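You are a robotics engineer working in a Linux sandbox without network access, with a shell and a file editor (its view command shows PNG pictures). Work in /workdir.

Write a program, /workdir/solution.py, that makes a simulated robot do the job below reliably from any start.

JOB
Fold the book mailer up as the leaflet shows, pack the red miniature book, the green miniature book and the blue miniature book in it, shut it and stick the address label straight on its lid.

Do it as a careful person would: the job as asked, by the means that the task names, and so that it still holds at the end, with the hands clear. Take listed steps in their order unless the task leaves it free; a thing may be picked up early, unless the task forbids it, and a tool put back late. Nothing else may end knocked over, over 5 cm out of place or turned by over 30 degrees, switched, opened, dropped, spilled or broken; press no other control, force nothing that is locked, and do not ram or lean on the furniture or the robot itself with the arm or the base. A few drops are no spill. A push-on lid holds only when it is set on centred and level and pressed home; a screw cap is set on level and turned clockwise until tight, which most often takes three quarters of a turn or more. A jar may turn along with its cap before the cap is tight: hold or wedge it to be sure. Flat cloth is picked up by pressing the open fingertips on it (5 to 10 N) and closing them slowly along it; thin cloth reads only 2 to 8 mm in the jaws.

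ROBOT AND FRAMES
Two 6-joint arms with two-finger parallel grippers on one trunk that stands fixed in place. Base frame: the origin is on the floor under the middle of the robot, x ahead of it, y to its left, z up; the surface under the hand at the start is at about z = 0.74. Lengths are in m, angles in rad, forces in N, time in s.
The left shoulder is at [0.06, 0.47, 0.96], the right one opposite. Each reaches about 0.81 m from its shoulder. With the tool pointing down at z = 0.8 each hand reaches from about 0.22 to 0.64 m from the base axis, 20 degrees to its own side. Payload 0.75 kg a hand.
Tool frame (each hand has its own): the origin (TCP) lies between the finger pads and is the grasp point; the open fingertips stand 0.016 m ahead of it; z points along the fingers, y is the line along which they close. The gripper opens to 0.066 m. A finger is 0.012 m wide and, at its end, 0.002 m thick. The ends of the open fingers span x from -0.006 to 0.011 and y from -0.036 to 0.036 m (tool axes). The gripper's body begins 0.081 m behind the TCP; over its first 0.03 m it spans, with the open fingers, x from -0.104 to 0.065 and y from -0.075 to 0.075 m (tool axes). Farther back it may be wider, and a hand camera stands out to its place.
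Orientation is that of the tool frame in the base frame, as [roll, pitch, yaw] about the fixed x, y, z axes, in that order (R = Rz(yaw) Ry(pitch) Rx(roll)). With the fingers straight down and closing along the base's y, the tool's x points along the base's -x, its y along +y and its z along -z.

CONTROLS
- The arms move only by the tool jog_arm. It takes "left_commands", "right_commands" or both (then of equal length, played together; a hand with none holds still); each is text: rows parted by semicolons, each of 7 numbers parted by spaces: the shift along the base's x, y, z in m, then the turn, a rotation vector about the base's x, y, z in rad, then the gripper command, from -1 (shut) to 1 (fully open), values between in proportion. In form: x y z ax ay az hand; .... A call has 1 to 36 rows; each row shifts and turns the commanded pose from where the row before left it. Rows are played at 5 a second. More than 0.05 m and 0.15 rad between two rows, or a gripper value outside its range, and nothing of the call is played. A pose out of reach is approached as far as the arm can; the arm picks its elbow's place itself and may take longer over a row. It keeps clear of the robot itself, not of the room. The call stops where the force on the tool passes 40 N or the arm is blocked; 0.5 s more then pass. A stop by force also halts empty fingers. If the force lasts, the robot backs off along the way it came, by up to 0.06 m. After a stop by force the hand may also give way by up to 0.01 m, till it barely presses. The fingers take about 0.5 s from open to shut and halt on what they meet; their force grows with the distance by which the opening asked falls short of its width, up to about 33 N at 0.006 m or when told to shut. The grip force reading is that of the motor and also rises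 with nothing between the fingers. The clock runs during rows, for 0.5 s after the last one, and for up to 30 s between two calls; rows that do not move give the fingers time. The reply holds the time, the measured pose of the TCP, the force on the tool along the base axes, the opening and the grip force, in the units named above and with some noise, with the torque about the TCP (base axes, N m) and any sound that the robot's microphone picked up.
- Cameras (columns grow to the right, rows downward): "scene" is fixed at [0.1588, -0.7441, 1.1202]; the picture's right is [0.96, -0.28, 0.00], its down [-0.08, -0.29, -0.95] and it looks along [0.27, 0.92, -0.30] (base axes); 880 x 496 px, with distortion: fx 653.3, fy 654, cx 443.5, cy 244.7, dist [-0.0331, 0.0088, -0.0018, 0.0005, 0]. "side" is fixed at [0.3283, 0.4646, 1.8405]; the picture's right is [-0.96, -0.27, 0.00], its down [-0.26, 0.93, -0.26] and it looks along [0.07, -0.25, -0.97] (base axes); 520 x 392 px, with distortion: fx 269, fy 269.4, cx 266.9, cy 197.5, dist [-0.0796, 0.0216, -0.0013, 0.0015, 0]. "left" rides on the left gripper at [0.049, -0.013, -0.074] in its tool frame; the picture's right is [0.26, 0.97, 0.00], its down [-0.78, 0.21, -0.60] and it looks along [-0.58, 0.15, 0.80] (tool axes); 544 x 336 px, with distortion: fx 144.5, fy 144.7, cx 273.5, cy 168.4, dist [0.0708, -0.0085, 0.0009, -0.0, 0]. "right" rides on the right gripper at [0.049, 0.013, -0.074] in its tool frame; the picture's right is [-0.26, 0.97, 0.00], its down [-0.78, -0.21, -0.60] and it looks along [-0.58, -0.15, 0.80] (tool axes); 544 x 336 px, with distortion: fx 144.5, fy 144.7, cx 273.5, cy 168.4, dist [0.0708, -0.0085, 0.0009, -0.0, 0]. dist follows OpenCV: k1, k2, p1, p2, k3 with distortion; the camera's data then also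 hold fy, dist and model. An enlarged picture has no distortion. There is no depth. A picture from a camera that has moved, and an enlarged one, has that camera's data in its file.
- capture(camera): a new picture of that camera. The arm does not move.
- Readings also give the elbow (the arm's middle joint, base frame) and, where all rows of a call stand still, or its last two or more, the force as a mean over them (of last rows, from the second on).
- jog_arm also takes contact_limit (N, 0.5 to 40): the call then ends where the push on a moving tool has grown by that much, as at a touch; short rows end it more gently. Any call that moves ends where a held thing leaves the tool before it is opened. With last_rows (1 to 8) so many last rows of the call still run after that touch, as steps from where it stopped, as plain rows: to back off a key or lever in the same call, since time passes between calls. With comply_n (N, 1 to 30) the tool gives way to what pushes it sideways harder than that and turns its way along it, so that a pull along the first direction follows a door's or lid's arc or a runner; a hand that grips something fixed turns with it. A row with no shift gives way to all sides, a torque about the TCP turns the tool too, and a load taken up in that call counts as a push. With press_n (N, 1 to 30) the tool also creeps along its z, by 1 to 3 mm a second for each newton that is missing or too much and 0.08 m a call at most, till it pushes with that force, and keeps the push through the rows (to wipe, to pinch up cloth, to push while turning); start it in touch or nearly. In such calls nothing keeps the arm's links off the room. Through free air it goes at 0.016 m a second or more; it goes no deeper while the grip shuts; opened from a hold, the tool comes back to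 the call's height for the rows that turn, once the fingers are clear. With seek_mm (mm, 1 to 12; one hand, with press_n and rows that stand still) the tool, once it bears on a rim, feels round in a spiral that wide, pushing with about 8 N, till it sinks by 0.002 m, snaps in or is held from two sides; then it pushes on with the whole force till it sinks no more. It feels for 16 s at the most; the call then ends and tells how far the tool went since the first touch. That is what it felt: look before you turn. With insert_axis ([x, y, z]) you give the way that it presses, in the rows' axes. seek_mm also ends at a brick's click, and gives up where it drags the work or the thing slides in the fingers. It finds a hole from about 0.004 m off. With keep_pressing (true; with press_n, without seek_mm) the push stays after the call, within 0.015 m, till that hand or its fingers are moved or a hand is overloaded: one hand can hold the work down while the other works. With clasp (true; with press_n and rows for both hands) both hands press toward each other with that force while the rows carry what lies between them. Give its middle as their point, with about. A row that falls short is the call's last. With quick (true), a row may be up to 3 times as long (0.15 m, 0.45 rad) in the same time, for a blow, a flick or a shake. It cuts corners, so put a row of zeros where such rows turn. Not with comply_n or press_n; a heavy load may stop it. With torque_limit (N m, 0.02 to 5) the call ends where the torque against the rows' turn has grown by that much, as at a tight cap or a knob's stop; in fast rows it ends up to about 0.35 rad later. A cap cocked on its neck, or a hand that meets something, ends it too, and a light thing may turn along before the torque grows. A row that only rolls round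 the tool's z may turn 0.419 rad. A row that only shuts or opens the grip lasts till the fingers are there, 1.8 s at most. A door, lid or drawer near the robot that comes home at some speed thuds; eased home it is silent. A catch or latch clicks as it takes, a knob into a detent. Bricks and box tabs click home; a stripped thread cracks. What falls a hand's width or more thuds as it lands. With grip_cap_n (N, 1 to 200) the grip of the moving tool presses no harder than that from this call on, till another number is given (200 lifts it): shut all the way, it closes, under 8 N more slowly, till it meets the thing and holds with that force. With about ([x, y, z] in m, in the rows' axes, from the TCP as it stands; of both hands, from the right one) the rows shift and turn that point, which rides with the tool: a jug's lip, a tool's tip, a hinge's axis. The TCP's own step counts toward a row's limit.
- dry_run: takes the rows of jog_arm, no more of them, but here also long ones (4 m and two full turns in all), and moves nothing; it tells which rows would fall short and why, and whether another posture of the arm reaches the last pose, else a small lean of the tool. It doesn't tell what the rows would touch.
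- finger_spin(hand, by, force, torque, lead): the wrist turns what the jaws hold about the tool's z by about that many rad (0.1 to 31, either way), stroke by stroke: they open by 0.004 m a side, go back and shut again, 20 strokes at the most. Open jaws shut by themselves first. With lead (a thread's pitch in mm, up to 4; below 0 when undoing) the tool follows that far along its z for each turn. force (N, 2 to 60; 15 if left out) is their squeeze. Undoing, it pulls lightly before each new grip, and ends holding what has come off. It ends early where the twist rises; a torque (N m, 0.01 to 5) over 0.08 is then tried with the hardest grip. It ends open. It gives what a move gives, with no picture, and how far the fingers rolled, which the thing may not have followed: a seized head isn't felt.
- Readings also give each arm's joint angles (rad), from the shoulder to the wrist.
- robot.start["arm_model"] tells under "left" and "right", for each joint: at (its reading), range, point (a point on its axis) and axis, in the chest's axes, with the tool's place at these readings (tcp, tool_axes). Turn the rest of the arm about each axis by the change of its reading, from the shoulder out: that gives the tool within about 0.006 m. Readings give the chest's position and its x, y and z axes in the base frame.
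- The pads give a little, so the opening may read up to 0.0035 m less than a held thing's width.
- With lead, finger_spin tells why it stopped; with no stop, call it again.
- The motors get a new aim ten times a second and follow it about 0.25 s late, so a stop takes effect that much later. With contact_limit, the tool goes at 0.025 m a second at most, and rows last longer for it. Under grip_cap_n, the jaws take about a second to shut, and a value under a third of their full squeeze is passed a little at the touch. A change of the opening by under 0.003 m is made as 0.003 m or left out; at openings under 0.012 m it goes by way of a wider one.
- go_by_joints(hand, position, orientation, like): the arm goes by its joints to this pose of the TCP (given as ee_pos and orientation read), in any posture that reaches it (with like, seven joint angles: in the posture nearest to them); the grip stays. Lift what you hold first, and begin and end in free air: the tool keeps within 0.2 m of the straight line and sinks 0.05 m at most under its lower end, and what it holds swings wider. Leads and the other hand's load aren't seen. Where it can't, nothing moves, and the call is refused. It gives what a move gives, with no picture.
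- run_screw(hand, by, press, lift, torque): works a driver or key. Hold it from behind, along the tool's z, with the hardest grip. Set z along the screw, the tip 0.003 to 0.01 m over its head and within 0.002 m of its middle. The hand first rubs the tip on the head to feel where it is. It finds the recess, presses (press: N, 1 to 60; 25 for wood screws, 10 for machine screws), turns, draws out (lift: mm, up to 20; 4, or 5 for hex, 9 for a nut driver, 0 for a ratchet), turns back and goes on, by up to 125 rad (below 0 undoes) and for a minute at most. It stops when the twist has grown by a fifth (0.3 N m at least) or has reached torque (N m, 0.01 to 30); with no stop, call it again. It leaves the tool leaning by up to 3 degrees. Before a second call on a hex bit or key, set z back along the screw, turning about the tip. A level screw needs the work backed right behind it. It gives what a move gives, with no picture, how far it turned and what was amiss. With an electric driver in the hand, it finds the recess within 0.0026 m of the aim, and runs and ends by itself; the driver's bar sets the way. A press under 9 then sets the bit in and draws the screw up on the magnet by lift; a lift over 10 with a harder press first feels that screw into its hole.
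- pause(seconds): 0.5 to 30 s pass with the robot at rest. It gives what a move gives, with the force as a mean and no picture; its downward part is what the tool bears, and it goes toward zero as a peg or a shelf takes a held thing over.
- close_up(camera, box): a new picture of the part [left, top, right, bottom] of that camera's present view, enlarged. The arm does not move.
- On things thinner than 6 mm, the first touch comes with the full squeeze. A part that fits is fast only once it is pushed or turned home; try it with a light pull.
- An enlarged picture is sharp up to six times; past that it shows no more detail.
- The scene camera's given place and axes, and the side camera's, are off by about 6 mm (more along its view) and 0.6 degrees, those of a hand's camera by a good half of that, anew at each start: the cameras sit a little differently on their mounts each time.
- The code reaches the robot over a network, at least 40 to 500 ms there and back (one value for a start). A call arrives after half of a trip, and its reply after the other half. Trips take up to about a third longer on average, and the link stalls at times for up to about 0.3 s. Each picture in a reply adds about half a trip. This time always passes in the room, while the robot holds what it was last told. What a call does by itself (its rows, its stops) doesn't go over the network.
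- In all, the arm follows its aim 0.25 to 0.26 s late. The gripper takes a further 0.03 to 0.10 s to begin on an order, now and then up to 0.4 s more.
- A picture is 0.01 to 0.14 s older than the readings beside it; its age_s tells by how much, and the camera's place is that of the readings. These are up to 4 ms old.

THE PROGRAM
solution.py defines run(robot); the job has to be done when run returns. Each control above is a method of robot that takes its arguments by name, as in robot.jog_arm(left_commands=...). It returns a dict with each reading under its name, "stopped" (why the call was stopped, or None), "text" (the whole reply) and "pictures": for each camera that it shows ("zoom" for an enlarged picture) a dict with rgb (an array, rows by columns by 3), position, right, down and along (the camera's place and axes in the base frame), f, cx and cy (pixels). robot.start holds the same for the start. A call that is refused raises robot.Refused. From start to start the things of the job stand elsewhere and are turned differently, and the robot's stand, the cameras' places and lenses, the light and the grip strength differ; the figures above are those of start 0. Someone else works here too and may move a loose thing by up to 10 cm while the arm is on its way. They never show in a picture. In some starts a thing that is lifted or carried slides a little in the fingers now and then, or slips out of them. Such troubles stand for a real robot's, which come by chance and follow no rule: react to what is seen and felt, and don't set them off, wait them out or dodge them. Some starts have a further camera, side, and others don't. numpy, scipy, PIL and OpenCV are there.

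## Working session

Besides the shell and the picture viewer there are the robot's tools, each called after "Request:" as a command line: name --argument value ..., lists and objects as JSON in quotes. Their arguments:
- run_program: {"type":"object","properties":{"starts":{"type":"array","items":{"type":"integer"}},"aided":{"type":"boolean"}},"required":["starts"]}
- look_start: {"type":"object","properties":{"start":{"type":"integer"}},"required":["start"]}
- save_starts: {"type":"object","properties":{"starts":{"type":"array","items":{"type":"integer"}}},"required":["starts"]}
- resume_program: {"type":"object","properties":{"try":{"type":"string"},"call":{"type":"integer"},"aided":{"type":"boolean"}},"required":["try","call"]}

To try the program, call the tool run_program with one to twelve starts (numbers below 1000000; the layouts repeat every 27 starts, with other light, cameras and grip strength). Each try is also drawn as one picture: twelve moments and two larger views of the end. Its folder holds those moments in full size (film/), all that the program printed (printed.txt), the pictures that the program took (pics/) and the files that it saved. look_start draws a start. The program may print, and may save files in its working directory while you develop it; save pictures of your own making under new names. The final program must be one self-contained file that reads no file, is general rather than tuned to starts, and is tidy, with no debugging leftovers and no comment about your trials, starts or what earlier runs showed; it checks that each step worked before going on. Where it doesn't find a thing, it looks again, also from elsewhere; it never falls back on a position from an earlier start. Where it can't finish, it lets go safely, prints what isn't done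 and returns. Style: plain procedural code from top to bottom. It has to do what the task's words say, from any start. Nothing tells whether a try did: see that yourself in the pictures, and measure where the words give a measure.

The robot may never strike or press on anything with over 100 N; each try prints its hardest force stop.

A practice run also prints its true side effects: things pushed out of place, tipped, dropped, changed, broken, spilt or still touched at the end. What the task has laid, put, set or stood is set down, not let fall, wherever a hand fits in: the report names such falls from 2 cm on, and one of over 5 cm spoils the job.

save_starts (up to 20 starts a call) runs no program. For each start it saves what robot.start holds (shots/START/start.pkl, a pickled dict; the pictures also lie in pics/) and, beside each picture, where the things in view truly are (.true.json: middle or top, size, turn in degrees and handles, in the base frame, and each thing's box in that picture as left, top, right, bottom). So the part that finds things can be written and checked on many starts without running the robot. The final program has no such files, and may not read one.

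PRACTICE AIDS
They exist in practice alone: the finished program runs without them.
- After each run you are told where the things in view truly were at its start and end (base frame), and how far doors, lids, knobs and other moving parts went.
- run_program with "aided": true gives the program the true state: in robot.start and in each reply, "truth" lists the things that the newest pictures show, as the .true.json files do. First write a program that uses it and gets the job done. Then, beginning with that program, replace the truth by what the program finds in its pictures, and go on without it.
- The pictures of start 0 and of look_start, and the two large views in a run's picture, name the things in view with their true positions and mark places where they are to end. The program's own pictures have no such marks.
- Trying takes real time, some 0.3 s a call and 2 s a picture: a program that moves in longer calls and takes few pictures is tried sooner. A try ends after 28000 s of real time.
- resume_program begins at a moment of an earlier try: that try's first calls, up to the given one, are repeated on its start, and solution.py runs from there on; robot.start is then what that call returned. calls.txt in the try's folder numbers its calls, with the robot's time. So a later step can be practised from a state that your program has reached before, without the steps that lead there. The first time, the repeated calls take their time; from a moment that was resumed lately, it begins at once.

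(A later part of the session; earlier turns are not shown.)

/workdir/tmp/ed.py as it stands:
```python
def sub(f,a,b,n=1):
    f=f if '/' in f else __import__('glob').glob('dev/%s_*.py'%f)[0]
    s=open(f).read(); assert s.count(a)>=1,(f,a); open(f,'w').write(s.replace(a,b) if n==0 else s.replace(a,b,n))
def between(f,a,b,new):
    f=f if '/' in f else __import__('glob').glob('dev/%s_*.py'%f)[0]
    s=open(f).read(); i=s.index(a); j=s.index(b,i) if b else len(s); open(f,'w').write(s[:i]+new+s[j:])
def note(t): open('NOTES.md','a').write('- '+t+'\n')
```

Request:
run_program --starts '[54,56,57,58,62,63,64,65,67,68]' --aided true

```text
start 54: the program ran to its end; ended at 1118 s after 660 calls; force stops 0; side effects: none; picture: runs/102_start54/film.png
truly, at the start (base frame, m): book mailer middle [0.327, 0.038, 0.741], turned -117.0 degrees; miniature book middle [0.472, 0.386, 0.76], turned 3.0 degrees; book mailer inside top [0.33, 0.036, 0.743], turned -117.0 degrees; miniature book middle [0.462, 0.494, 0.76], turned 6.0 degrees; miniature book middle [0.452, 0.601, 0.76], turned 9.0 degrees; address label middle [0.397, -0.266, 0.815], turned -104.0 degrees; book mailer right outer wall middle [0.266, -0.083, 0.741], turned to -0.0 degrees (shut 90.0, open 0.0); book mailer front wall middle [0.253, 0.075, 0.741], turned to 0.0 degrees (shut 90.0, open 0.0); book mailer right front ear middle [0.199, -0.035, 0.741], turned to -0.0 degrees (shut 90.0, open 0.0); book mailer right wall top middle [0.25, -0.114, 0.741], turned to -0.0 degrees (shut 90.0, open 0.0); book mailer back wall middle [0.401, 0.001, 0.741], turned to -0.0 degrees (shut 90.0, open 0.0); book mailer right back ear middle [0.344, -0.108, 0.741], turned to 0.0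 degrees (shut 90.0, open 0.0); book mailer right inner wall middle [0.235, -0.144, 0.741], turned to -0.0 degrees (shut 90.0, open 0.0); book board middle [0.462, 0.494, 0.746], turned 6.0 degrees; book mailer left front ear middle [0.309, 0.184, 0.741], turned to -0.0 degrees (shut 90.0, open 0.0); book mailer left outer wall middle [0.387, 0.159, 0.741], turned to -0.0 degrees (shut 90.0, open 0.0)
truly, at the end (base frame, m): book mailer middle [0.355, 0.1, 0.741], turned -90.0 degrees; miniature book middle [0.361, 0.039, 0.751], turned -87.0 degrees; book mailer inside top [0.359, 0.1, 0.743], turned -90.0 degrees; miniature book middle [0.358, 0.163, 0.751], turned -92.0 degrees; miniature book middle [0.352, 0.101, 0.751], turned -89.0 degrees; address label middle [0.351, 0.094, 0.804], turned -89.0 degrees; book mailer right wall top middle [0.355, -0.001, 0.804], turned to 94.7 degrees (shut 90.0, open 0.0); book mailer left wall top middle [0.354, 0.2, 0.805], turned to 86.5 degrees (shut 90.0, open 0.0); book mailer right outer wall middle [0.355, -0.004, 0.773], turned to 89.6 degrees (shut 90.0, open 0.0); book mailer right front ear middle [0.326, -0.001, 0.772], turned to 89.5 degrees (shut 90.0, open 0.0); book mailer right lid wing middle [0.357, 0.007, 0.779], turned to 89.0 degrees (shut 90.0, open 0.0); book mailer right inner wall middle [0.355, 0.003, 0.773], turned to 84.6 degrees (shut 90.0, open 0.0); book mailer left outer wall middle [0.354, 0.203, 0.773], turned to 89.6 degrees (shut 90.0, open 0.0); book mailer left lid wing middle [0.355, 0.192, 0.779], turned to 89.1 degrees (shut 90.0, open 0.0); book mailer left inner wall middle [0.354, 0.196, 0.774], turned to 92.8 degrees (shut 90.0, open 0.0); book mailer right back ear middle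 [0.384, 0.0, 0.771], turned to 89.7 degrees (shut 90.0, open 0.0)
truly, parts that move: book mailer right outer wall turns from 90 (shut) to 0 (open) degrees: -0 at the start, -0 to 90.5 on the way, 89.6 at the end; book mailer front wall turns from 90 (shut) to 0 (open) degrees: 0 at the start, 0 to 160.3 on the way, 89.2 at the end; book mailer right front ear turns from 90 (shut) to 0 (open) degrees: -0 at the start, -75 to 172 on the way, 89.5 at the end; book mailer right wall top turns from 90 (shut) to 0 (open) degrees: -0 at the start, -0.5 to 98.9 on the way, 94.7 at the end; book mailer back wall turns from 90 (shut) to 0 (open) degrees: -0 at the start, -0 to 92 on the way, 91.2 at the end; book mailer right back ear turns from 90 (shut) to 0 (open) degrees: 0 at the start, -50.9 to 172 on the way, 89.7 at the end; book mailer right inner wall turns from 90 (shut) to 0 (open) degrees: -0 at the start, -0 to 110.5 on the way, 84.6 at the end; book mailer left front ear turns from 90 (shut) to 0 (open) degrees: -0 at the start, -75 to 172 on the way, 89.5 at the end
DONE

start 56: the program ran to its end; ended at 1165 s after 620 calls; force stops 0; side effects: none; picture: runs/102_start56/film.png
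truly, at the start (base frame, m): book mailer middle [0.378, 0.107, 0.741], turned -117.0 degrees; miniature book middle [0.508, 0.493, 0.76], turned -131.0 degrees; book mailer inside top [0.382, 0.105, 0.743], turned -117.0 degrees; miniature book middle [0.594, 0.427, 0.76], turned -128.0 degrees; miniature book middle [0.68, 0.361, 0.76], turned -125.0 degrees; address label middle [0.358, -0.295, 0.815], turned -88.0 degrees; book mailer right outer wall middle [0.316, -0.013, 0.741], turned to -0.0 degrees (shut 90.0, open 0.0); book mailer right back ear middle [0.395, -0.039, 0.741], turned to 0.0 degrees (shut 90.0, open 0.0); book mailer right wall top middle [0.3, -0.044, 0.741], turned to -0.0 degrees (shut 90.0, open 0.0); book mailer right inner wall middle [0.285, -0.074, 0.741], turned to -0.0 degrees (shut 90.0, open 0.0); book mailer right front ear middle [0.25, 0.035, 0.741], turned to -0.0 degrees (shut 90.0, open 0.0); book mailer right lid wing middle [0.471, -0.071, 0.741], turned to 0.0 degrees (shut 90.0, open 0.0); book mailer back wall middle [0.452, 0.069, 0.741], turned to -0.0 degrees (shut 90.0, open 0.0); book mailer front wall middle [0.305, 0.145, 0.741], turned to 0.0 degrees (shut 90.0, open 0.0); book mailer lid middle [0.524, 0.031, 0.741], turned to -0.0 degrees (shut 90.0, open 0.0); label feeder middle [0.401, -0.294, 0.777], turned -88.0 degrees
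truly, at the end (base frame, m): book mailer middle [0.374, 0.099, 0.741], turned -89.0 degrees; miniature book middle [0.377, 0.037, 0.751], turned 91.0 degrees; book mailer inside top [0.378, 0.099, 0.743], turned -89.0 degrees; miniature book middle [0.376, 0.158, 0.751], turned -90.0 degrees; miniature book middle [0.375, 0.099, 0.751], turned -89.0 degrees; address label middle [0.372, 0.089, 0.804], turned -87.0 degrees; book mailer left wall top middle [0.372, 0.199, 0.805], turned to 81.2 degrees (shut 90.0, open 0.0); book mailer right wall top middle [0.375, -0.001, 0.804], turned to 94.8 degrees (shut 90.0, open 0.0); book mailer left outer wall middle [0.372, 0.203, 0.773], turned to 89.6 degrees (shut 90.0, open 0.0); book mailer right outer wall middle [0.375, -0.004, 0.773], turned to 89.6 degrees (shut 90.0, open 0.0); book mailer left lid wing middle [0.374, 0.192, 0.779], turned to 89.1 degrees (shut 90.0, open 0.0); book mailer right lid wing middle [0.377, 0.007, 0.779], turned to 89.1 degrees (shut 90.0, open 0.0); book mailer left front ear middle [0.343, 0.199, 0.772], turned to 89.5 degrees (shut 90.0, open 0.0); book mailer left inner wall middle [0.372, 0.196, 0.775], turned to 98.1 degrees (shut 90.0, open 0.0); book mailer right front ear middle [0.346, -0.001, 0.772], turned to 89.4 degrees (shut 90.0, open 0.0); book mailer right inner wall middle [0.375, 0.003, 0.773], turned to 84.6 degrees (shut 90.0, open 0.0)
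truly, parts that move: book mailer right outer wall turns from 90 (shut) to 0 (open) degrees: -0 at the start, -0 to 90.5 on the way, 89.6 at the end; book mailer right back ear turns from 90 (shut) to 0 (open) degrees: 0 at the start, -56.5 to 172 on the way, 89.5 at the end; book mailer right wall top turns from 90 (shut) to 0 (open) degrees: -0 at the start, -0 to 98.8 on the way, 94.8 at the end; book mailer right inner wall turns from 90 (shut) to 0 (open) degrees: -0 at the start, -0 to 111.4 on the way, 84.6 at the end; book mailer right front ear turns from 90 (shut) to 0 (open) degrees: -0 at the start, -78.3 to 172 on the way, 89.4 at the end; book mailer right lid wing turns from 90 (shut) to 0 (open) degrees: 0 at the start, -40 to 172 on the way, 89.1 at the end; book mailer back wall turns from 90 (shut) to 0 (open) degrees: -0 at the start, -0 to 123.7 on the way, 91.2 at the end; book mailer front wall turns from 90 (shut) to 0 (open) degrees: 0 at the start, 0 to 161.2 on the way, 89.2 at the end
DONE

start 57: the program ran to its end; ended at 985 s after 606 calls; force stops 0; side effects: none; picture: runs/102_start57/film.png
truly, at the start (base frame, m): book mailer middle [0.316, 0.017, 0.741], turned -103.0 degrees; miniature book middle [0.381, 0.541, 0.76], turned -170.0 degrees; book mailer inside top [0.32, 0.016, 0.743], turned -103.0 degrees; miniature book middle [0.406, 0.436, 0.76], turned -167.0 degrees; miniature book middle [0.43, 0.331, 0.76], turned -164.0 degrees; address label middle [0.35, -0.328, 0.815], turned -105.0 degrees; book mailer front wall middle [0.236, 0.035, 0.741], turned to 0.0 degrees (shut 90.0, open 0.0); book mailer right outer wall middle [0.287, -0.114, 0.741], turned to -0.0 degrees (shut 90.0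, open 0.0); book mailer right front ear middle [0.21, -0.084, 0.741], turned to -0.0 degrees (shut 90.0, open 0.0); book mailer back wall middle [0.398, -0.001, 0.741], turned to -0.0 degrees (shut 90.0, open 0.0); book mailer right back ear middle [0.369, -0.12, 0.741], turned to 0.0 degrees (shut 90.0, open 0.0); book mailer right wall top middle [0.279, -0.148, 0.741], turned to -0.0 degrees (shut 90.0, open 0.0); book mailer left front ear middle [0.264, 0.155, 0.741], turned to -0.0 degrees (shut 90.0, open 0.0); book mailer right inner wall middle [0.272, -0.182, 0.741], turned to -0.0 degrees (shut 90.0, open 0.0); book mailer left outer wall middle [0.346, 0.149, 0.741], turned to -0.0 degrees (shut 90.0, open 0.0); book mailer left back ear middle [0.423, 0.119, 0.741], turned to 0.0 degrees (shut 90.0, open 0.0)
truly, at the end (base frame, m): book mailer middle [0.388, 0.092, 0.741], turned -92.0 degrees; miniature book middle [0.386, 0.031, 0.751], turned 90.0 degrees; book mailer inside top [0.392, 0.092, 0.743], turned -92.0 degrees; miniature book middle [0.39, 0.148, 0.751], turned 86.0 degrees; miniature book middle [0.39, 0.093, 0.751], turned 87.0 degrees; address label middle [0.385, 0.084, 0.804], turned -91.0 degrees; book mailer right wall top middle [0.385, -0.008, 0.804], turned to 94.7 degrees (shut 90.0, open 0.0); book mailer left wall top middle [0.391, 0.192, 0.804], turned to 90.9 degrees (shut 90.0, open 0.0); book mailer right outer wall middle [0.385, -0.011, 0.773], turned to 89.6 degrees (shut 90.0, open 0.0); book mailer right front ear middle [0.356, -0.007, 0.772], turned to 89.5 degrees (shut 90.0, open 0.0); book mailer right lid wing middle [0.387, 0.0, 0.779], turned to 89.0 degrees (shut 90.0, open 0.0); book mailer left outer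 wall middle [0.391, 0.196, 0.773], turned to 89.6 degrees (shut 90.0, open 0.0); book mailer left lid wing middle [0.392, 0.184, 0.779], turned to 89.2 degrees (shut 90.0, open 0.0); book mailer right inner wall middle [0.385, -0.004, 0.773], turned to 84.7 degrees (shut 90.0, open 0.0); book mailer left inner wall middle [0.391, 0.189, 0.774], turned to 88.4 degrees (shut 90.0, open 0.0); book mailer right back ear middle [0.414, -0.009, 0.771], turned to 89.5 degrees (shut 90.0, open 0.0)
truly, parts that move: book mailer front wall turns from 90 (shut) to 0 (open) degrees: 0 at the start, 0 to 160.3 on the way, 89.2 at the end; book mailer right outer wall turns from 90 (shut) to 0 (open) degrees: -0 at the start, -0 to 90.5 on the way, 89.6 at the end; book mailer right front ear turns from 90 (shut) to 0 (open) degrees: -0 at the start, -75.1 to 172 on the way, 89.5 at the end; book mailer back wall turns from 90 (shut) to 0 (open) degrees: -0 at the start, -0 to 91.2 on the way, 91.2 at the end; book mailer right back ear turns from 90 (shut) to 0 (open) degrees: 0 at the start, -41.3 to 172 on the way, 89.5 at the end; book mailer right wall top turns from 90 (shut) to 0 (open) degrees: -0 at the start, -0 to 98.7 on the way, 94.7 at the end; book mailer left front ear turns from 90 (shut) to 0 (open) degrees: -0 at the start, -75.1 to 172 on the way, 89.8 at the end; book mailer right inner wall turns from 90 (shut) to 0 (open) degrees: -0 at the start, -0.1 to 111.7 on the way, 84.7 at the end
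DONE

start 58: the program ran to its end; ended at 1036 s after 616 calls; force stops 0; side effects: none; picture: runs/102_start58/film.png
truly, at the start (base frame, m): book mailer middle [0.381, -0.025, 0.741], turned -89.0 degrees; miniature book middle [0.543, 0.475, 0.76], turned -153.0 degrees; book mailer inside top [0.385, -0.025, 0.743], turned -89.0 degrees; miniature book middle [0.597, 0.381, 0.76], turned -150.0 degrees; miniature book middle [0.651, 0.287, 0.76], turned -147.0 degrees; address label middle [0.384, -0.332, 0.815], turned -123.0 degrees; book mailer front wall middle [0.298, -0.027, 0.741], turned to 0.0 degrees (shut 90.0, open 0.0); book mailer right front ear middle [0.302, -0.149, 0.741], turned to -0.0 degrees (shut 90.0, open 0.0); book mailer left inner wall middle [0.377, 0.179, 0.741], turned to -0.0 degrees (shut 90.0, open 0.0); book board middle [0.597, 0.381, 0.746], turned -150.0 degrees; book mailer right outer wall middle [0.384, -0.16, 0.741], turned to -0.0 degrees (shut 90.0, open 0.0); book mailer left wall top middle [0.378, 0.145, 0.741], turned to -0.0 degrees (shut 90.0, open 0.0); book mailer left front ear middle [0.297, 0.096, 0.741], turned to -0.0 degrees (shut 90.0, open 0.0); book mailer right wall top middle [0.384, -0.195, 0.741], turned to -0.0 degrees (shut 90.0, open 0.0); book mailer back wall middle [0.464, -0.024, 0.741], turned to -0.0 degrees (shut 90.0, open 0.0); book mailer left outer wall middle [0.379, 0.11, 0.741], turned to -0.0 degrees (shut 90.0, open 0.0)
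truly, at the end (base frame, m): book mailer middle [0.384, 0.089, 0.741], turned -91.0 degrees; miniature book middle [0.386, 0.027, 0.751], turned 91.0 degrees; book mailer inside top [0.388, 0.089, 0.743], turned -91.0 degrees; miniature book middle [0.393, 0.143, 0.751], turned -94.0 degrees; miniature book middle [0.38, 0.088, 0.751], turned -91.0 degrees; address label middle [0.379, 0.083, 0.804], turned -92.0 degrees; book mailer right wall top middle [0.382, -0.012, 0.804], turned to 94.5 degrees (shut 90.0, open 0.0); book mailer left wall top middle [0.386, 0.189, 0.804], turned to 92.2 degrees (shut 90.0, open 0.0); book mailer right outer wall middle [0.382, -0.015, 0.773], turned to 89.6 degrees (shut 90.0, open 0.0); book mailer left outer wall middle [0.386, 0.192, 0.773], turned to 89.6 degrees (shut 90.0, open 0.0); book mailer right lid wing middle [0.383, -0.004, 0.779], turned to 89.0 degrees (shut 90.0, open 0.0); book mailer right front ear middle [0.353, -0.011, 0.772], turned to 89.5 degrees (shut 90.0, open 0.0); book mailer left lid wing middle [0.387, 0.181, 0.779], turned to 89.4 degrees (shut 90.0, open 0.0); book mailer left front ear middle [0.356, 0.189, 0.772], turned to 89.5 degrees (shut 90.0, open 0.0); book mailer right inner wall middle [0.382, -0.008, 0.773], turned to 84.9 degrees (shut 90.0, open 0.0); book mailer left inner wall middle [0.386, 0.185, 0.774], turned to 87.2 degrees (shut 90.0, open 0.0)
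truly, parts that move: book mailer front wall turns from 90 (shut) to 0 (open) degrees: 0 at the start, 0 to 160.6 on the way, 89.2 at the end; book mailer right front ear turns from 90 (shut) to 0 (open) degrees: -0 at the start, -76.3 to 172 on the way, 89.5 at the end; book mailer left inner wall turns from 90 (shut) to 0 (open) degrees: -0 at the start, -0 to 110.2 on the way, 87.2 at the end; book mailer right outer wall turns from 90 (shut) to 0 (open) degrees: -0 at the start, -0.1 to 90.5 on the way, 89.6 at the end; book mailer left wall top turns from 90 (shut) to 0 (open) degrees: -0 at the start, -0.4 to 94.2 on the way, 92.2 at the end; book mailer left front ear turns from 90 (shut) to 0 (open) degrees: -0 at the start, -76.3 to 172 on the way, 89.5 at the end; book mailer right wall top turns from 90 (shut) to 0 (open) degrees: -0 at the start, -0 to 99 on the way, 94.5 at the end; book mailer back wall turns from 90 (shut) to 0 (open) degrees: -0 at the start, -0 to 91.2 on the way, 91.2 at the end
DONE

start 62: the program ran to its end; ended at 1130 s after 606 calls; force stops 0; side effects: none; picture: runs/102_start62/film.png
truly, at the start (base frame, m): book mailer middle [0.326, 0.057, 0.741], turned -127.0 degrees; miniature book middle [0.624, 0.411, 0.76], turned 79.0 degrees; book mailer inside top [0.329, 0.054, 0.743], turned -127.0 degrees; miniature book middle [0.517, 0.427, 0.76], turned 82.0 degrees; miniature book middle [0.41, 0.442, 0.76], turned 85.0 degrees; address label middle [0.32, -0.327, 0.815], turned -110.0 degrees; book mailer right outer wall middle [0.245, -0.052, 0.741], turned to -0.0 degrees (shut 90.0, open 0.0); book mailer front wall middle [0.26, 0.106, 0.741], turned to 0.0 degrees (shut 90.0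, open 0.0); book mailer right front ear middle [0.187, 0.007, 0.741], turned to -0.0 degrees (shut 90.0, open 0.0); book mailer right back ear middle [0.318, -0.09, 0.741], turned to 0.0 degrees (shut 90.0, open 0.0); book mailer back wall middle [0.393, 0.007, 0.741], turned to -0.0 degrees (shut 90.0, open 0.0); book mailer right wall top middle [0.224, -0.08, 0.741], turned to -0.0 degrees (shut 90.0, open 0.0); book mailer right inner wall middle [0.204, -0.107, 0.741], turned to -0.0 degrees (shut 90.0, open 0.0); book mailer right lid wing middle [0.389, -0.134, 0.741], turned to 0.0 degrees (shut 90.0, open 0.0); book mailer lid middle [0.458, -0.042, 0.741], turned to -0.0 degrees (shut 90.0, open 0.0); book mailer left outer wall middle [0.407, 0.165, 0.741], turned to -0.0 degrees (shut 90.0, open 0.0)
truly, at the end (base frame, m): book mailer middle [0.391, 0.091, 0.741], turned -89.0 degrees; miniature book middle [0.396, 0.031, 0.751], turned 94.0 degrees; miniature book middle [0.393, 0.152, 0.751], turned -92.0 degrees; miniature book middle [0.391, 0.091, 0.751], turned -89.0 degrees; address label middle [0.385, 0.083, 0.804], turned -90.0 degrees; book mailer left wall top middle [0.389, 0.191, 0.804], turned to 94.2 degrees (shut 90.0, open 0.0); book mailer right wall top middle [0.393, -0.01, 0.804], turned to 94.0 degrees (shut 90.0, open 0.0); book mailer left outer wall middle [0.389, 0.194, 0.773], turned to 89.6 degrees (shut 90.0, open 0.0); book mailer left lid wing middle [0.391, 0.183, 0.779], turned to 89.0 degrees (shut 90.0, open 0.0); book mailer left inner wall middle [0.39, 0.187, 0.773], turned to 85.2 degrees (shut 90.0, open 0.0); book mailer right outer wall middle [0.393, -0.013, 0.773], turned to 89.6 degrees (shut 90.0, open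 0.0); book mailer right lid wing middle [0.394, -0.002, 0.779], turned to 89.1 degrees (shut 90.0, open 0.0); book mailer left back ear middle [0.418, 0.191, 0.771], turned to 89.5 degrees (shut 90.0, open 0.0); book mailer right front ear middle [0.363, -0.01, 0.772], turned to 89.8 degrees (shut 90.0, open 0.0); book mailer right inner wall middle [0.393, -0.006, 0.773], turned to 85.3 degrees (shut 90.0, open 0.0); book mailer right back ear middle [0.421, -0.009, 0.771], turned to 89.9 degrees (shut 90.0, open 0.0)
truly, parts that move: book mailer right outer wall turns from 90 (shut) to 0 (open) degrees: -0 at the start, -0 to 90.5 on the way, 89.6 at the end; book mailer front wall turns from 90 (shut) to 0 (open) degrees: 0 at the start, 0 to 159.4 on the way, 89.2 at the end; book mailer right front ear turns from 90 (shut) to 0 (open) degrees: -0 at the start, -72 to 172 on the way, 89.8 at the end; book mailer right back ear turns from 90 (shut) to 0 (open) degrees: 0 at the start, -50.7 to 172 on the way, 89.9 at the end; book mailer back wall turns from 90 (shut) to 0 (open) degrees: -0 at the start, -0 to 92.3 on the way, 91.2 at the end; book mailer right wall top turns from 90 (shut) to 0 (open) degrees: -0 at the start, -0.4 to 98.8 on the way, 94 at the end; book mailer right inner wall turns from 90 (shut) to 0 (open) degrees: -0 at the start, -0 to 112.7 on the way, 85.3 at the end; book mailer right lid wing turns from 90 (shut) to 0 (open) degrees: 0 at the start, -15.3 to 172 on the way, 89.1 at the end
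DONE

start 63: the program ran to its end; ended at 707 s after 446 calls; force stops 2, the hardest at 40 N; side effects: none; picture: runs/102_start63/film.png
truly, at the start (base frame, m): book mailer middle [0.35, 0.075, 0.741], turned -123.0 degrees; miniature book middle [0.506, 0.328, 0.76], turned -40.0 degrees; book mailer inside top [0.353, 0.073, 0.743], turned -123.0 degrees; miniature book middle [0.571, 0.415, 0.76], turned -37.0 degrees; miniature book middle [0.636, 0.501, 0.76], turned -34.0 degrees; address label middle [0.396, -0.253, 0.815], turned -104.0 degrees; book mailer left inner wall middle [0.46, 0.247, 0.741], turned to -0.0 degrees (shut 90.0, open 0.0); book mailer left front ear middle [0.347, 0.222, 0.741], turned to -0.0 degrees (shut 90.0, open 0.0); book mailer right outer wall middle [0.278, -0.039, 0.741], turned to -0.0 degrees (shut 90.0, open 0.0); book mailer left wall top middle [0.441, 0.219, 0.741], turned to -0.0 degrees (shut 90.0, open 0.0); book mailer right wall top middle [0.259, -0.068, 0.741], turned to -0.0 degrees (shut 90.0, open 0.0); book mailer right back ear middle [0.353, -0.072, 0.741], turned to 0.0 degrees (shut 90.0, open 0.0); book mailer right front ear middle [0.215, 0.016, 0.741], turned to -0.0 degrees (shut 90.0, open 0.0); book mailer right inner wall middle [0.241, -0.097, 0.741], turned to -0.0 degrees (shut 90.0, open 0.0); book mailer left outer wall middle [0.423, 0.189, 0.741], turned to -0.0 degrees (shut 90.0, open 0.0); book board middle [0.571, 0.415, 0.746], turned -37.0 degrees
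truly, at the end (base frame, m): book mailer middle [0.385, 0.063, 0.741], turned -73.0 degrees; miniature book middle [0.506, 0.33, 0.76], turned -40.0 degrees; book mailer inside top [0.388, 0.064, 0.743], turned -73.0 degrees; miniature book middle [0.571, 0.416, 0.76], turned -37.0 degrees; miniature book middle [0.637, 0.502, 0.76], turned -34.0 degrees; address label middle [0.396, -0.253, 0.815], turned -104.0 degrees; book mailer right lid wing middle [0.476, -0.03, 0.854], turned to 0.8 degrees (shut 90.0, open 0.0); book mailer left wall top middle [0.343, 0.199, 0.795], turned to 37.3 degrees (shut 90.0, open 0.0); book mailer left lid wing middle [0.414, 0.191, 0.854], turned to -13.4 degrees (shut 90.0, open 0.0); book mailer left inner wall middle [0.351, 0.171, 0.808], turned to 70.7 degrees (shut 90.0, open 0.0); book mailer right front ear middle [0.355, -0.069, 0.771], turned to -41.3 degrees (shut 90.0, open 0.0); book mailer left outer wall middle [0.349, 0.18, 0.766], turned to 51.8 degrees (shut 90.0, open 0.0); book mailer right inner wall middle [0.444, -0.132, 0.743], turned to 0.3 degrees (shut 90.0, open 0.0); book mailer right wall top middle [0.434, -0.1, 0.742], turned to -0.4 degrees (shut 90.0, open 0.0); book mailer right back ear middle [0.476, -0.037, 0.771], turned to -11.0 degrees (shut 90.0, open 0.0); book mailer left front ear middle [0.328, 0.15, 0.772], turned to 90.6 degrees (shut 90.0, open 0.0)
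truly, parts that move: book mailer left inner wall turns from 90 (shut) to 0 (open) degrees: -0 at the start, -0.4 to 119.3 on the way, 70.7 at the end; book mailer left front ear turns from 90 (shut) to 0 (open) degrees: -0 at the start, -77.1 to 172 on the way, 90.6 at the end; book mailer right outer wall turns from 90 (shut) to 0 (open) degrees: -0 at the start, -0 to 5.3 on the way, 0.7 at the end; book mailer left wall top turns from 90 (shut) to 0 (open) degrees: -0 at the start, -0.3 to 77 on the way, 37.3 at the end; book mailer right wall top turns from 90 (shut) to 0 (open) degrees: -0 at the start, -0.4 to 0.3 on the way, -0.4 at the end; book mailer right back ear turns from 90 (shut) to 0 (open) degrees: 0 at the start, -28.5 to 0.1 on the way, -11 at the end; book mailer right front ear turns from 90 (shut) to 0 (open) degrees: -0 at the start, -77.1 to -0 on the way, -41.3 at the end; book mailer right inner wall turns from 90 (shut) to 0 (open) degrees: -0 at the start, -0 to 0.4 on the way, 0.3 at the end
not done: could not roll the left wall in

start 64: the program ran to its end; ended at 1169 s after 616 calls; force stops 0; side effects: none; picture: runs/102_start64/film.png
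truly, at the start (base frame, m): book mailer middle [0.326, 0.066, 0.741], turned -85.0 degrees; miniature book middle [0.419, 0.426, 0.76], turned -118.0 degrees; book mailer inside top [0.33, 0.067, 0.743], turned -85.0 degrees; miniature book middle [0.517, 0.38, 0.76], turned -115.0 degrees; miniature book middle [0.615, 0.335, 0.76], turned -112.0 degrees; address label middle [0.27, -0.302, 0.815], turned -80.0 degrees; book mailer right front ear middle [0.255, -0.062, 0.741], turned to -0.0 degrees (shut 90.0, open 0.0); book mailer front wall middle [0.244, 0.06, 0.741], turned to 0.0 degrees (shut 90.0, open 0.0); book mailer right outer wall middle [0.337, -0.068, 0.741], turned to -0.0 degrees (shut 90.0, open 0.0); book mailer right wall top middle [0.34, -0.103, 0.741], turned to -0.0 degrees (shut 90.0, open 0.0); book mailer right back ear middle [0.417, -0.049, 0.741], turned to 0.0 degrees (shut 90.0, open 0.0); book mailer back wall middle [0.409, 0.073, 0.741], turned to -0.0 degrees (shut 90.0, open 0.0); book mailer right inner wall middle [0.343, -0.137, 0.741], turned to -0.0 degrees (shut 90.0, open 0.0); book mailer left inner wall middle [0.31, 0.27, 0.741], turned to -0.0 degrees (shut 90.0, open 0.0); book mailer left front ear middle [0.235, 0.182, 0.741], turned to -0.0 degrees (shut 90.0, open 0.0); book mailer left outer wall middle [0.316, 0.201, 0.741], turned to -0.0 degrees (shut 90.0, open 0.0)
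truly, at the end (base frame, m): book mailer middle [0.367, 0.098, 0.741], turned -91.0 degrees; miniature book middle [0.371, 0.038, 0.751], turned 89.0 degrees; book mailer inside top [0.371, 0.098, 0.743], turned -91.0 degrees; miniature book middle [0.37, 0.154, 0.751], turned 90.0 degrees; miniature book middle [0.37, 0.094, 0.751], turned -92.0 degrees; address label middle [0.365, 0.087, 0.804], turned -89.0 degrees; book mailer right wall top middle [0.365, -0.002, 0.804], turned to 93.9 degrees (shut 90.0, open 0.0); book mailer left wall top middle [0.37, 0.198, 0.804], turned to 94.6 degrees (shut 90.0, open 0.0); book mailer right outer wall middle [0.365, -0.006, 0.773], turned to 89.6 degrees (shut 90.0, open 0.0); book mailer right lid wing middle [0.366, 0.005, 0.779], turned to 89.1 degrees (shut 90.0, open 0.0); book mailer right front ear middle [0.336, -0.001, 0.772], turned to 90.0 degrees (shut 90.0, open 0.0); book mailer left outer wall middle [0.37, 0.201, 0.773], turned to 89.6 degrees (shut 90.0, open 0.0); book mailer right inner wall middle [0.365, 0.002, 0.773], turned to 85.4 degrees (shut 90.0, open 0.0); book mailer left lid wing middle [0.371, 0.19, 0.779], turned to 89.0 degrees (shut 90.0, open 0.0); book mailer left front ear middle [0.341, 0.199, 0.772], turned to 89.5 degrees (shut 90.0, open 0.0); book mailer left inner wall middle [0.37, 0.194, 0.773], turned to 84.8 degrees (shut 90.0, open 0.0)
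truly, parts that move: book mailer right front ear turns from 90 (shut) to 0 (open) degrees: -0 at the start, -74.8 to 172 on the way, 90 at the end; book mailer front wall turns from 90 (shut) to 0 (open) degrees: 0 at the start, 0 to 160.2 on the way, 89.2 at the end; book mailer right outer wall turns from 90 (shut) to 0 (open) degrees: -0 at the start, -0 to 90.5 on the way, 89.6 at the end; book mailer right wall top turns from 90 (shut) to 0 (open) degrees: -0 at the start, -0.4 to 99 on the way, 93.9 at the end; book mailer right back ear turns from 90 (shut) to 0 (open) degrees: 0 at the start, -51.1 to 172 on the way, 90.1 at the end; book mailer back wall turns from 90 (shut) to 0 (open) degrees: -0 at the start, -0 to 91.2 on the way, 91.2 at the end; book mailer right inner wall turns from 90 (shut) to 0 (open) degrees: -0 at the start, -0 to 110.8 on the way, 85.4 at the end; book mailer left inner wall turns from 90 (shut) to 0 (open) degrees: -0 at the start, -0 to 114.6 on the way, 84.8 at the end
DONE

start 65: the program ran to its end; ended at 1063 s after 630 calls; force stops 0; side effects: none; picture: runs/102_start65/film.png
truly, at the start (base frame, m): book mailer middle [0.377, 0.075, 0.741], turned -116.0 degrees; miniature book middle [0.571, 0.323, 0.76], turned 8.0 degrees; book mailer inside top [0.38, 0.073, 0.743], turned -116.0 degrees; miniature book middle [0.55, 0.429, 0.76], turned 11.0 degrees; miniature book middle [0.529, 0.535, 0.76], turned 14.0 degrees; address label middle [0.378, -0.344, 0.815], turned -87.0 degrees; book mailer right front ear middle [0.25, -0.001, 0.741], turned to -0.0 degrees (shut 90.0, open 0.0); book mailer right outer wall middle [0.318, -0.047, 0.741], turned to -0.0 degrees (shut 90.0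, open 0.0); book board middle [0.55, 0.429, 0.746], turned 11.0 degrees; book mailer right wall top middle [0.303, -0.078, 0.741], turned to -0.0 degrees (shut 90.0, open 0.0); book mailer right inner wall middle [0.289, -0.109, 0.741], turned to -0.0 degrees (shut 90.0, open 0.0); book mailer front wall middle [0.302, 0.11, 0.741], turned to 0.0 degrees (shut 90.0, open 0.0); book mailer right back ear middle [0.397, -0.071, 0.741], turned to 0.0 degrees (shut 90.0, open 0.0); book mailer left inner wall middle [0.465, 0.258, 0.741], turned to -0.0 degrees (shut 90.0, open 0.0); book mailer back wall middle [0.452, 0.039, 0.741], turned to -0.0 degrees (shut 90.0, open 0.0); book mailer left wall top middle [0.45, 0.228, 0.741], turned to -0.0 degrees (shut 90.0, open 0.0)
truly, at the end (base frame, m): book mailer middle [0.386, 0.095, 0.741], turned -90.0 degrees; miniature book middle [0.386, 0.034, 0.751], turned -90.0 degrees; miniature book middle [0.381, 0.155, 0.751], turned -85.0 degrees; miniature book middle [0.387, 0.094, 0.751], turned -88.0 degrees; address label middle [0.384, 0.088, 0.804], turned -91.0 degrees; book mailer right wall top middle [0.387, -0.006, 0.804], turned to 94.5 degrees (shut 90.0, open 0.0); book mailer left wall top middle [0.385, 0.195, 0.805], turned to 83.3 degrees (shut 90.0, open 0.0); book mailer right outer wall middle [0.387, -0.009, 0.773], turned to 89.6 degrees (shut 90.0, open 0.0); book mailer right lid wing middle [0.388, 0.002, 0.779], turned to 89.1 degrees (shut 90.0, open 0.0); book mailer right front ear middle [0.358, -0.006, 0.772], turned to 89.5 degrees (shut 90.0, open 0.0); book mailer right inner wall middle [0.387, -0.002, 0.773], turned to 84.8 degrees (shut 90.0, open 0.0); book mailer left outer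 wall middle [0.385, 0.198, 0.773], turned to 89.6 degrees (shut 90.0, open 0.0); book mailer left lid wing middle [0.387, 0.187, 0.779], turned to 89.1 degrees (shut 90.0, open 0.0); book mailer left front ear middle [0.356, 0.195, 0.772], turned to 89.4 degrees (shut 90.0, open 0.0); book mailer left inner wall middle [0.385, 0.191, 0.775], turned to 96.0 degrees (shut 90.0, open 0.0); book mailer right back ear middle [0.415, -0.005, 0.771], turned to 89.6 degrees (shut 90.0, open 0.0)
truly, parts that move: book mailer right front ear turns from 90 (shut) to 0 (open) degrees: -0 at the start, -73.8 to 172 on the way, 89.5 at the end; book mailer right outer wall turns from 90 (shut) to 0 (open) degrees: -0 at the start, -0 to 90.4 on the way, 89.6 at the end; book mailer right wall top turns from 90 (shut) to 0 (open) degrees: -0 at the start, -0.5 to 98.6 on the way, 94.5 at the end; book mailer right inner wall turns from 90 (shut) to 0 (open) degrees: -0 at the start, -0 to 109.9 on the way, 84.8 at the end; book mailer front wall turns from 90 (shut) to 0 (open) degrees: 0 at the start, 0 to 159.9 on the way, 89.2 at the end; book mailer right back ear turns from 90 (shut) to 0 (open) degrees: 0 at the start, -50.5 to 172 on the way, 89.6 at the end; book mailer left inner wall turns from 90 (shut) to 0 (open) degrees: -0 at the start, -0 to 110.6 on the way, 96 at the end; book mailer back wall turns from 90 (shut) to 0 (open) degrees: -0 at the start, -0 to 91.2 on the way, 91.2 at the end
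DONE

start 67: the program ran to its end; ended at 1354 s after 650 calls; force stops 1, the hardest at 40 N; side effects: none; picture: runs/102_start67/film.png
truly, at the start (base frame, m): book mailer middle [0.323, 0.078, 0.741], turned -74.0 degrees; miniature book middle [0.571, 0.57, 0.76], turned 129.0 degrees; book mailer inside top [0.327, 0.079, 0.743], turned -74.0 degrees; miniature book middle [0.491, 0.497, 0.76], turned 132.0 degrees; miniature book middle [0.411, 0.425, 0.76], turned 135.0 degrees; address label middle [0.305, -0.296, 0.815], turned -56.0 degrees; book mailer front wall middle [0.243, 0.055, 0.741], turned to 0.0 degrees (shut 90.0, open 0.0); book mailer right front ear middle [0.279, -0.062, 0.741], turned to -0.0 degrees (shut 90.0, open 0.0); book mailer right outer wall middle [0.36, -0.052, 0.741], turned to -0.0 degrees (shut 90.0, open 0.0); book mailer right wall top middle [0.37, -0.085, 0.741], turned to -0.0 degrees (shut 90.0, open 0.0); book board middle [0.491, 0.497, 0.746], turned 132.0 degrees; book mailer right back ear middle [0.435, -0.017, 0.741], turned to 0.0 degrees (shut 90.0, open 0.0); book mailer back wall middle [0.403, 0.101, 0.741], turned to -0.0 degrees (shut 90.0, open 0.0); book mailer right inner wall middle [0.38, -0.118, 0.741], turned to -0.0 degrees (shut 90.0, open 0.0); book mailer left front ear middle [0.21, 0.173, 0.741], turned to -0.0 degrees (shut 90.0, open 0.0); book mailer left inner wall middle [0.266, 0.274, 0.741], turned to -0.0 degrees (shut 90.0, open 0.0)
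truly, at the end (base frame, m): book mailer middle [0.374, 0.095, 0.741], turned -91.0 degrees; miniature book middle [0.378, 0.033, 0.751], turned 89.0 degrees; book mailer inside top [0.378, 0.095, 0.743], turned -91.0 degrees; miniature book middle [0.378, 0.152, 0.751], turned -93.0 degrees; miniature book middle [0.374, 0.092, 0.751], turned -89.0 degrees; address label middle [0.371, 0.087, 0.804], turned -91.0 degrees; book mailer right wall top middle [0.374, -0.005, 0.804], turned to 90.7 degrees (shut 90.0, open 0.0); book mailer left wall top middle [0.375, 0.195, 0.805], turned to 83.6 degrees (shut 90.0, open 0.0); book mailer right outer wall middle [0.374, -0.009, 0.773], turned to 89.6 degrees (shut 90.0, open 0.0); book mailer right lid wing middle [0.375, 0.002, 0.779], turned to 89.1 degrees (shut 90.0, open 0.0); book mailer right front ear middle [0.344, -0.005, 0.772], turned to 89.4 degrees (shut 90.0, open 0.0); book mailer right inner wall middle [0.374, -0.002, 0.774], turned to 88.7 degrees (shut 90.0, open 0.0); book mailer left outer wall middle [0.375, 0.198, 0.773], turned to 89.6 degrees (shut 90.0, open 0.0); book mailer left lid wing middle [0.377, 0.187, 0.779], turned to 89.5 degrees (shut 90.0, open 0.0); book mailer right back ear middle [0.402, -0.006, 0.771], turned to 89.5 degrees (shut 90.0, open 0.0); book mailer left front ear middle [0.346, 0.195, 0.772], turned to 89.5 degrees (shut 90.0, open 0.0)
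truly, parts that move: book mailer front wall turns from 90 (shut) to 0 (open) degrees: 0 at the start, 0 to 148.8 on the way, 89.2 at the end; book mailer right front ear turns from 90 (shut) to 0 (open) degrees: -0 at the start, -34.9 to 172 on the way, 89.4 at the end; book mailer right outer wall turns from 90 (shut) to 0 (open) degrees: -0 at the start, -0.8 to 90.5 on the way, 89.6 at the end; book mailer right wall top turns from 90 (shut) to 0 (open) degrees: -0 at the start, -0.4 to 98.8 on the way, 90.7 at the end; book mailer right back ear turns from 90 (shut) to 0 (open) degrees: 0 at the start, -61.5 to 172 on the way, 89.5 at the end; book mailer back wall turns from 90 (shut) to 0 (open) degrees: -0 at the start, -0 to 92.6 on the way, 91.2 at the end; book mailer right inner wall turns from 90 (shut) to 0 (open) degrees: -0 at the start, -0 to 113.8 on the way, 88.7 at the end; book mailer left front ear turns from 90 (shut) to 0 (open) degrees: -0 at the start, -34.9 to 172 on the way, 89.5 at the end
DONE

start 68: the program ran to its end; ended at 1162 s after 626 calls; force stops 0; side effects: none; picture: runs/102_start68/film.png
truly, at the start (base frame, m): book mailer middle [0.326, 0.143, 0.741], turned -125.0 degrees; miniature book middle [0.395, 0.483, 0.76], turned -101.0 degrees; book mailer inside top [0.329, 0.141, 0.743], turned -125.0 degrees; miniature book middle [0.502, 0.469, 0.76], turned -98.0 degrees; miniature book middle [0.609, 0.454, 0.76], turned -95.0 degrees; address label middle [0.401, -0.266, 0.815], turned -87.0 degrees; book mailer right back ear middle [0.324, -0.004, 0.741], turned to 0.0 degrees (shut 90.0, open 0.0); book mailer right outer wall middle [0.249, 0.032, 0.741], turned to -0.0 degrees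 (shut 90.0, open 0.0); book mailer right wall top middle [0.23, 0.003, 0.741], turned to -0.0 degrees (shut 90.0, open 0.0); book mailer right inner wall middle [0.21, -0.025, 0.741], turned to -0.0 degrees (shut 90.0, open 0.0); book mailer right lid wing middle [0.396, -0.045, 0.741], turned to 0.0 degrees (shut 90.0, open 0.0); book mailer right front ear middle [0.189, 0.088, 0.741], turned to -0.0 degrees (shut 90.0, open 0.0); book mailer back wall middle [0.394, 0.096, 0.741], turned to -0.0 degrees (shut 90.0, open 0.0); book mailer lid middle [0.461, 0.049, 0.741], turned to -0.0 degrees (shut 90.0, open 0.0); book mailer front wall middle [0.258, 0.19, 0.741], turned to 0.0 degrees (shut 90.0, open 0.0); book mailer tuck flap middle [0.525, 0.005, 0.741], turned to -0.0 degrees (shut 90.0, open 0.0)
truly, at the end (base frame, m): book mailer middle [0.367, 0.093, 0.741], turned -92.0 degrees; miniature book middle [0.372, 0.031, 0.751], turned 90.0 degrees; book mailer inside top [0.371, 0.093, 0.743], turned -92.0 degrees; miniature book middle [0.376, 0.152, 0.751], turned 84.0 degrees; miniature book middle [0.368, 0.092, 0.751], turned -92.0 degrees; address label middle [0.363, 0.086, 0.804], turned -94.0 degrees; book mailer right wall top middle [0.364, -0.007, 0.804], turned to 94.7 degrees (shut 90.0, open 0.0); book mailer left wall top middle [0.37, 0.193, 0.804], turned to 94.5 degrees (shut 90.0, open 0.0); book mailer right outer wall middle [0.364, -0.01, 0.773], turned to 89.6 degrees (shut 90.0, open 0.0); book mailer right lid wing middle [0.366, 0.001, 0.779], turned to 89.1 degrees (shut 90.0, open 0.0); book mailer right front ear middle [0.335, -0.006, 0.772], turned to 89.6 degrees (shut 90.0, open 0.0); book mailer right inner wall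 middle [0.364, -0.003, 0.773], turned to 84.6 degrees (shut 90.0, open 0.0); book mailer left outer wall middle [0.37, 0.197, 0.773], turned to 89.6 degrees (shut 90.0, open 0.0); book mailer left lid wing middle [0.371, 0.185, 0.779], turned to 89.5 degrees (shut 90.0, open 0.0); book mailer left front ear middle [0.34, 0.194, 0.772], turned to 89.5 degrees (shut 90.0, open 0.0); book mailer left inner wall middle [0.37, 0.189, 0.773], turned to 84.8 degrees (shut 90.0, open 0.0)
truly, parts that move: book mailer right back ear turns from 90 (shut) to 0 (open) degrees: 0 at the start, -63.8 to 172 on the way, 89.8 at the end; book mailer right outer wall turns from 90 (shut) to 0 (open) degrees: -0 at the start, -0.3 to 90.5 on the way, 89.6 at the end; book mailer right wall top turns from 90 (shut) to 0 (open) degrees: -0 at the start, -0.5 to 98.8 on the way, 94.7 at the end; book mailer right inner wall turns from 90 (shut) to 0 (open) degrees: -0 at the start, -0 to 110.8 on the way, 84.6 at the end; book mailer right lid wing turns from 90 (shut) to 0 (open) degrees: 0 at the start, -15.1 to 172 on the way, 89.1 at the end; book mailer right front ear turns from 90 (shut) to 0 (open) degrees: -0 at the start, -77.2 to 172 on the way, 89.6 at the end; book mailer back wall turns from 90 (shut) to 0 (open) degrees: -0 at the start, -0 to 92.3 on the way, 91.2 at the end; book mailer lid turns from 90 (shut) to 0 (open) degrees: -0 at the start, -13.6 to 91.5 on the way, 91.5 at the end
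DONE
```

```bash
cd /workdir && python3 - <<'E'
exec(open('tmp/ed.py').read())
note('run102 (10 aided): DONE 54,56,57,58,62,64,65,67,68; fail 63 (left roll never latches)')
E
for s in 54 56 57 58 62 64 65 67 68; do echo "== $s"; grep -E 'trying|#[0-9]|STOP|tight|refused|stroke|askew|press the lid|half-shut' runs/102_start$s/out.txt | cut -c1-130; done; echo; sed -n '/raise the left wall/,$p' runs/102_start63/out.txt | cut -c1-170 | head -50
```

```text
== 54
   stroke 8
   stroke 8
trying to pack the red book: the book is not in the hand
>> pack the red book #2 [368, 643s] 357,108,-90 B89 F89 LW-23 RW-9
   tight route right -0.0006790055052307772 [ -6.9 137. ]
== 56
   stroke 8
   stroke 8
   tight route left -7.966610666202266 [47.   4.1]
   tight route right -0.38759265350377103 [11.3  5.4]
   tight route right -0.5944288066306782 [ -6.5 140.6]
== 57
   stroke 8
   stroke 8
== 58
   stroke 8
   stroke 8
   tight route left -7.594303252417364 [47.  5.]
   tight route right -0.8640514525003906 [ -7.  137.8]
== 62
   stroke 8
   stroke 8
== 64
   stroke 8
   stroke 8
   tight route left -2.4913556762233555 [47.   3.5]
== 65
   stroke 8
   stroke 8
   tight route left -1.7112292585019784 [48.4 10.2]
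trying to pack the blue book: the book is not in the hand
>> pack the blue book #2 [424, 698s] 383,96,-89 B86 F90 LW-16 RW-13
   tight route right -0.15918159103463486 [ -6.8 138.3]
== 67
   STOP 125 bear_down:1507 stopped in row 3 (left hand): th {'right': 3} ('l', [54, 35, 4], [2.9, -1.0, 0.7], [31, 42, 90, 40, 43,
   stroke 8
   stroke 8
== 68
   stroke 8
   stroke 8

>> raise the left wall [264, 400s] 351,21,-107 B85 F91 LBE96 LFE87 LW-11 RBE-12 RFE-40
   plan raise_stances left 16 None
    ~ 267 raise_flap/c m[1,1,0] n160 s0.88  | e[0,0,0] 
    ~ 275 raise_flap m[-4,0,0] n162 s0.67 LO48 LT27 LI1 LW-24 | e[-5,-1,0] 
>> roll the left wall in [275, 422s] 354,23,-107 B83 F91 LBE96 LFE87 LO48 LT27 LW-24 RBE-11 RFE-40
   plan roll_stances left 18 [340.  60. -85.]
    ~ 279 roll_flap/bring m[5,0,0] n129 s0.58 tilt2 | e[3,-2,1] 
   plan roll_stances left 15 None
    ~ 282 roll_flap/c m[-4,2,-1] n102 s0.69  | e[-1,0,0] LW=-13(-11)
   squeezed 9.0
   stroke 8
   stroke 12
   stroke 16
   stroke 16
   top pressed 104.91098229669518 [104.6 -22.8  65.4]
    ~ 319 roll_flap m[-3,-6,3] n363 s0.67 B83 LO51 LT89 LI90 | e[1,-2,1] LT=42(+48) LI=69(+21) LW=-13(-11)
>> roll the left wall in #2 [319, 495s] 335,63,-83 B83 F91 LBE90 LFE90 LI90 LO51 LT89 LW-24 RBE-11 RFE-38
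   plan roll_stances left 19 [380.  60. -75.]
    ~ 325 ing/carry/steady_front/c m[-2,1,0] n145 s0.46  | e[-1,-1,0] LT=42(+48) LW=-13(-11)
    ~ 331 roll_flap/bring m[5,0,0] n108 s0.52 tilt3 | e[3,0,0] 
   plan roll_stances left 15 None
    ~ 334 roll_flap/c m[-3,0,0] n136 s0.64  | e[-1,-1,0] LT=42(+48) LI=69(+21) LW=-13(-11)
   squeezed 9.0
   stroke 8
   stroke 12
   stroke 16
   stroke 16
   top pressed 105.0 [105.1 -21.7  65.6]
    ~ 372 roll_flap m[-6,-4,2] n356 s0.69 B84 LO49 LT90 LI90 | e[0,-2,1] LT=42(+48) LI=70(+19) LW=-13(-11)
>> roll the left wall in #3 [372, 582s] 376,63,-73 B84 F90 LBE90 LFE90 LI90 LO49 LT90 LW-24 RBE-11 RFE-39
   plan roll_stances left 15 None
    ~ 376 roll_flap/steady_front/c m[-2,1,0] n148 s0.47  | e[-1,-1,1] LT=42(+48) LW=-13(-11)
    ~ 381 roll_flap/c m[0,1,0] n140 s0.61  | e[-2,-1,0] LT=42(+48) LI=70(+19) LW=-13(-11)
   squeezed 9.2
   stroke 8
   stroke 12
   stroke 16
   stroke 16
   STOP 401 roll_flap:1765 stopped in row 1 (left hand): th {'left': 1} ('l', [103, -27, 2], [1.7, -1.3, 1.4], [52, 32, 107, -1, 39, -110])
   top pressed 105.0 [103.9 -24.4  65.8]
    ~ 421 roll_flap m[-4,-6,2] n330 s0.64 B84 LO51 LT90 LI90 | e[0,-2,1] LT=42(+48) LI=71(+19) LW=-13(-11)
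>> roll the left wall in #4 [421, 661s] 370,67,-71 B84 F91 LBE90 LFE90 LI90 LO51 LT90 LW-24 RBE-11 RFE-39
   plan roll_stances left 12 None
    ~ 427 roll_flap/steady_front/c m[-5,2,-1] n146 s0.46  | e[-5,-1,0] LT=42(+48) LW=-13(-11)
    ~ 432 roll_flap/c m[1,0,0] n111 s0.57  | e[-4,0,0] LT=42(+48) LI=71(+19) LW=-13(-11)
   STOP 434 roll_flap:1758 stopped in row 12 (left hand): t {'left': 12} ('l', [73, -24, 49], [3.1, -4.2, 1.6], [53, 27, 103, -1, 45, -108])
trying to roll the left wall in: stopped in row 12 (left hand): the force on the tool passed its limit at 40 N (the readings are from after the stop); the commanded pose 
    ~ 446 look_afresh m[8,1,1] n348 s0.66 tilt0 B84 F91 LO70 LT50 LI44 LBE92 LFE83 RO2 RT-1 RI-1 RBE-11 RFE-38 | e[-2,-4,1] LFE=91(-7) LO=52(+18) LT=37(+12) LI=71(-26) LW
not done: could not roll the left wall in 373,64,-72 B84 F91 LBE92 LFE83 LI44 LO70 LT50 LW-24 RBE-11 RFE-38
cpu 66
```

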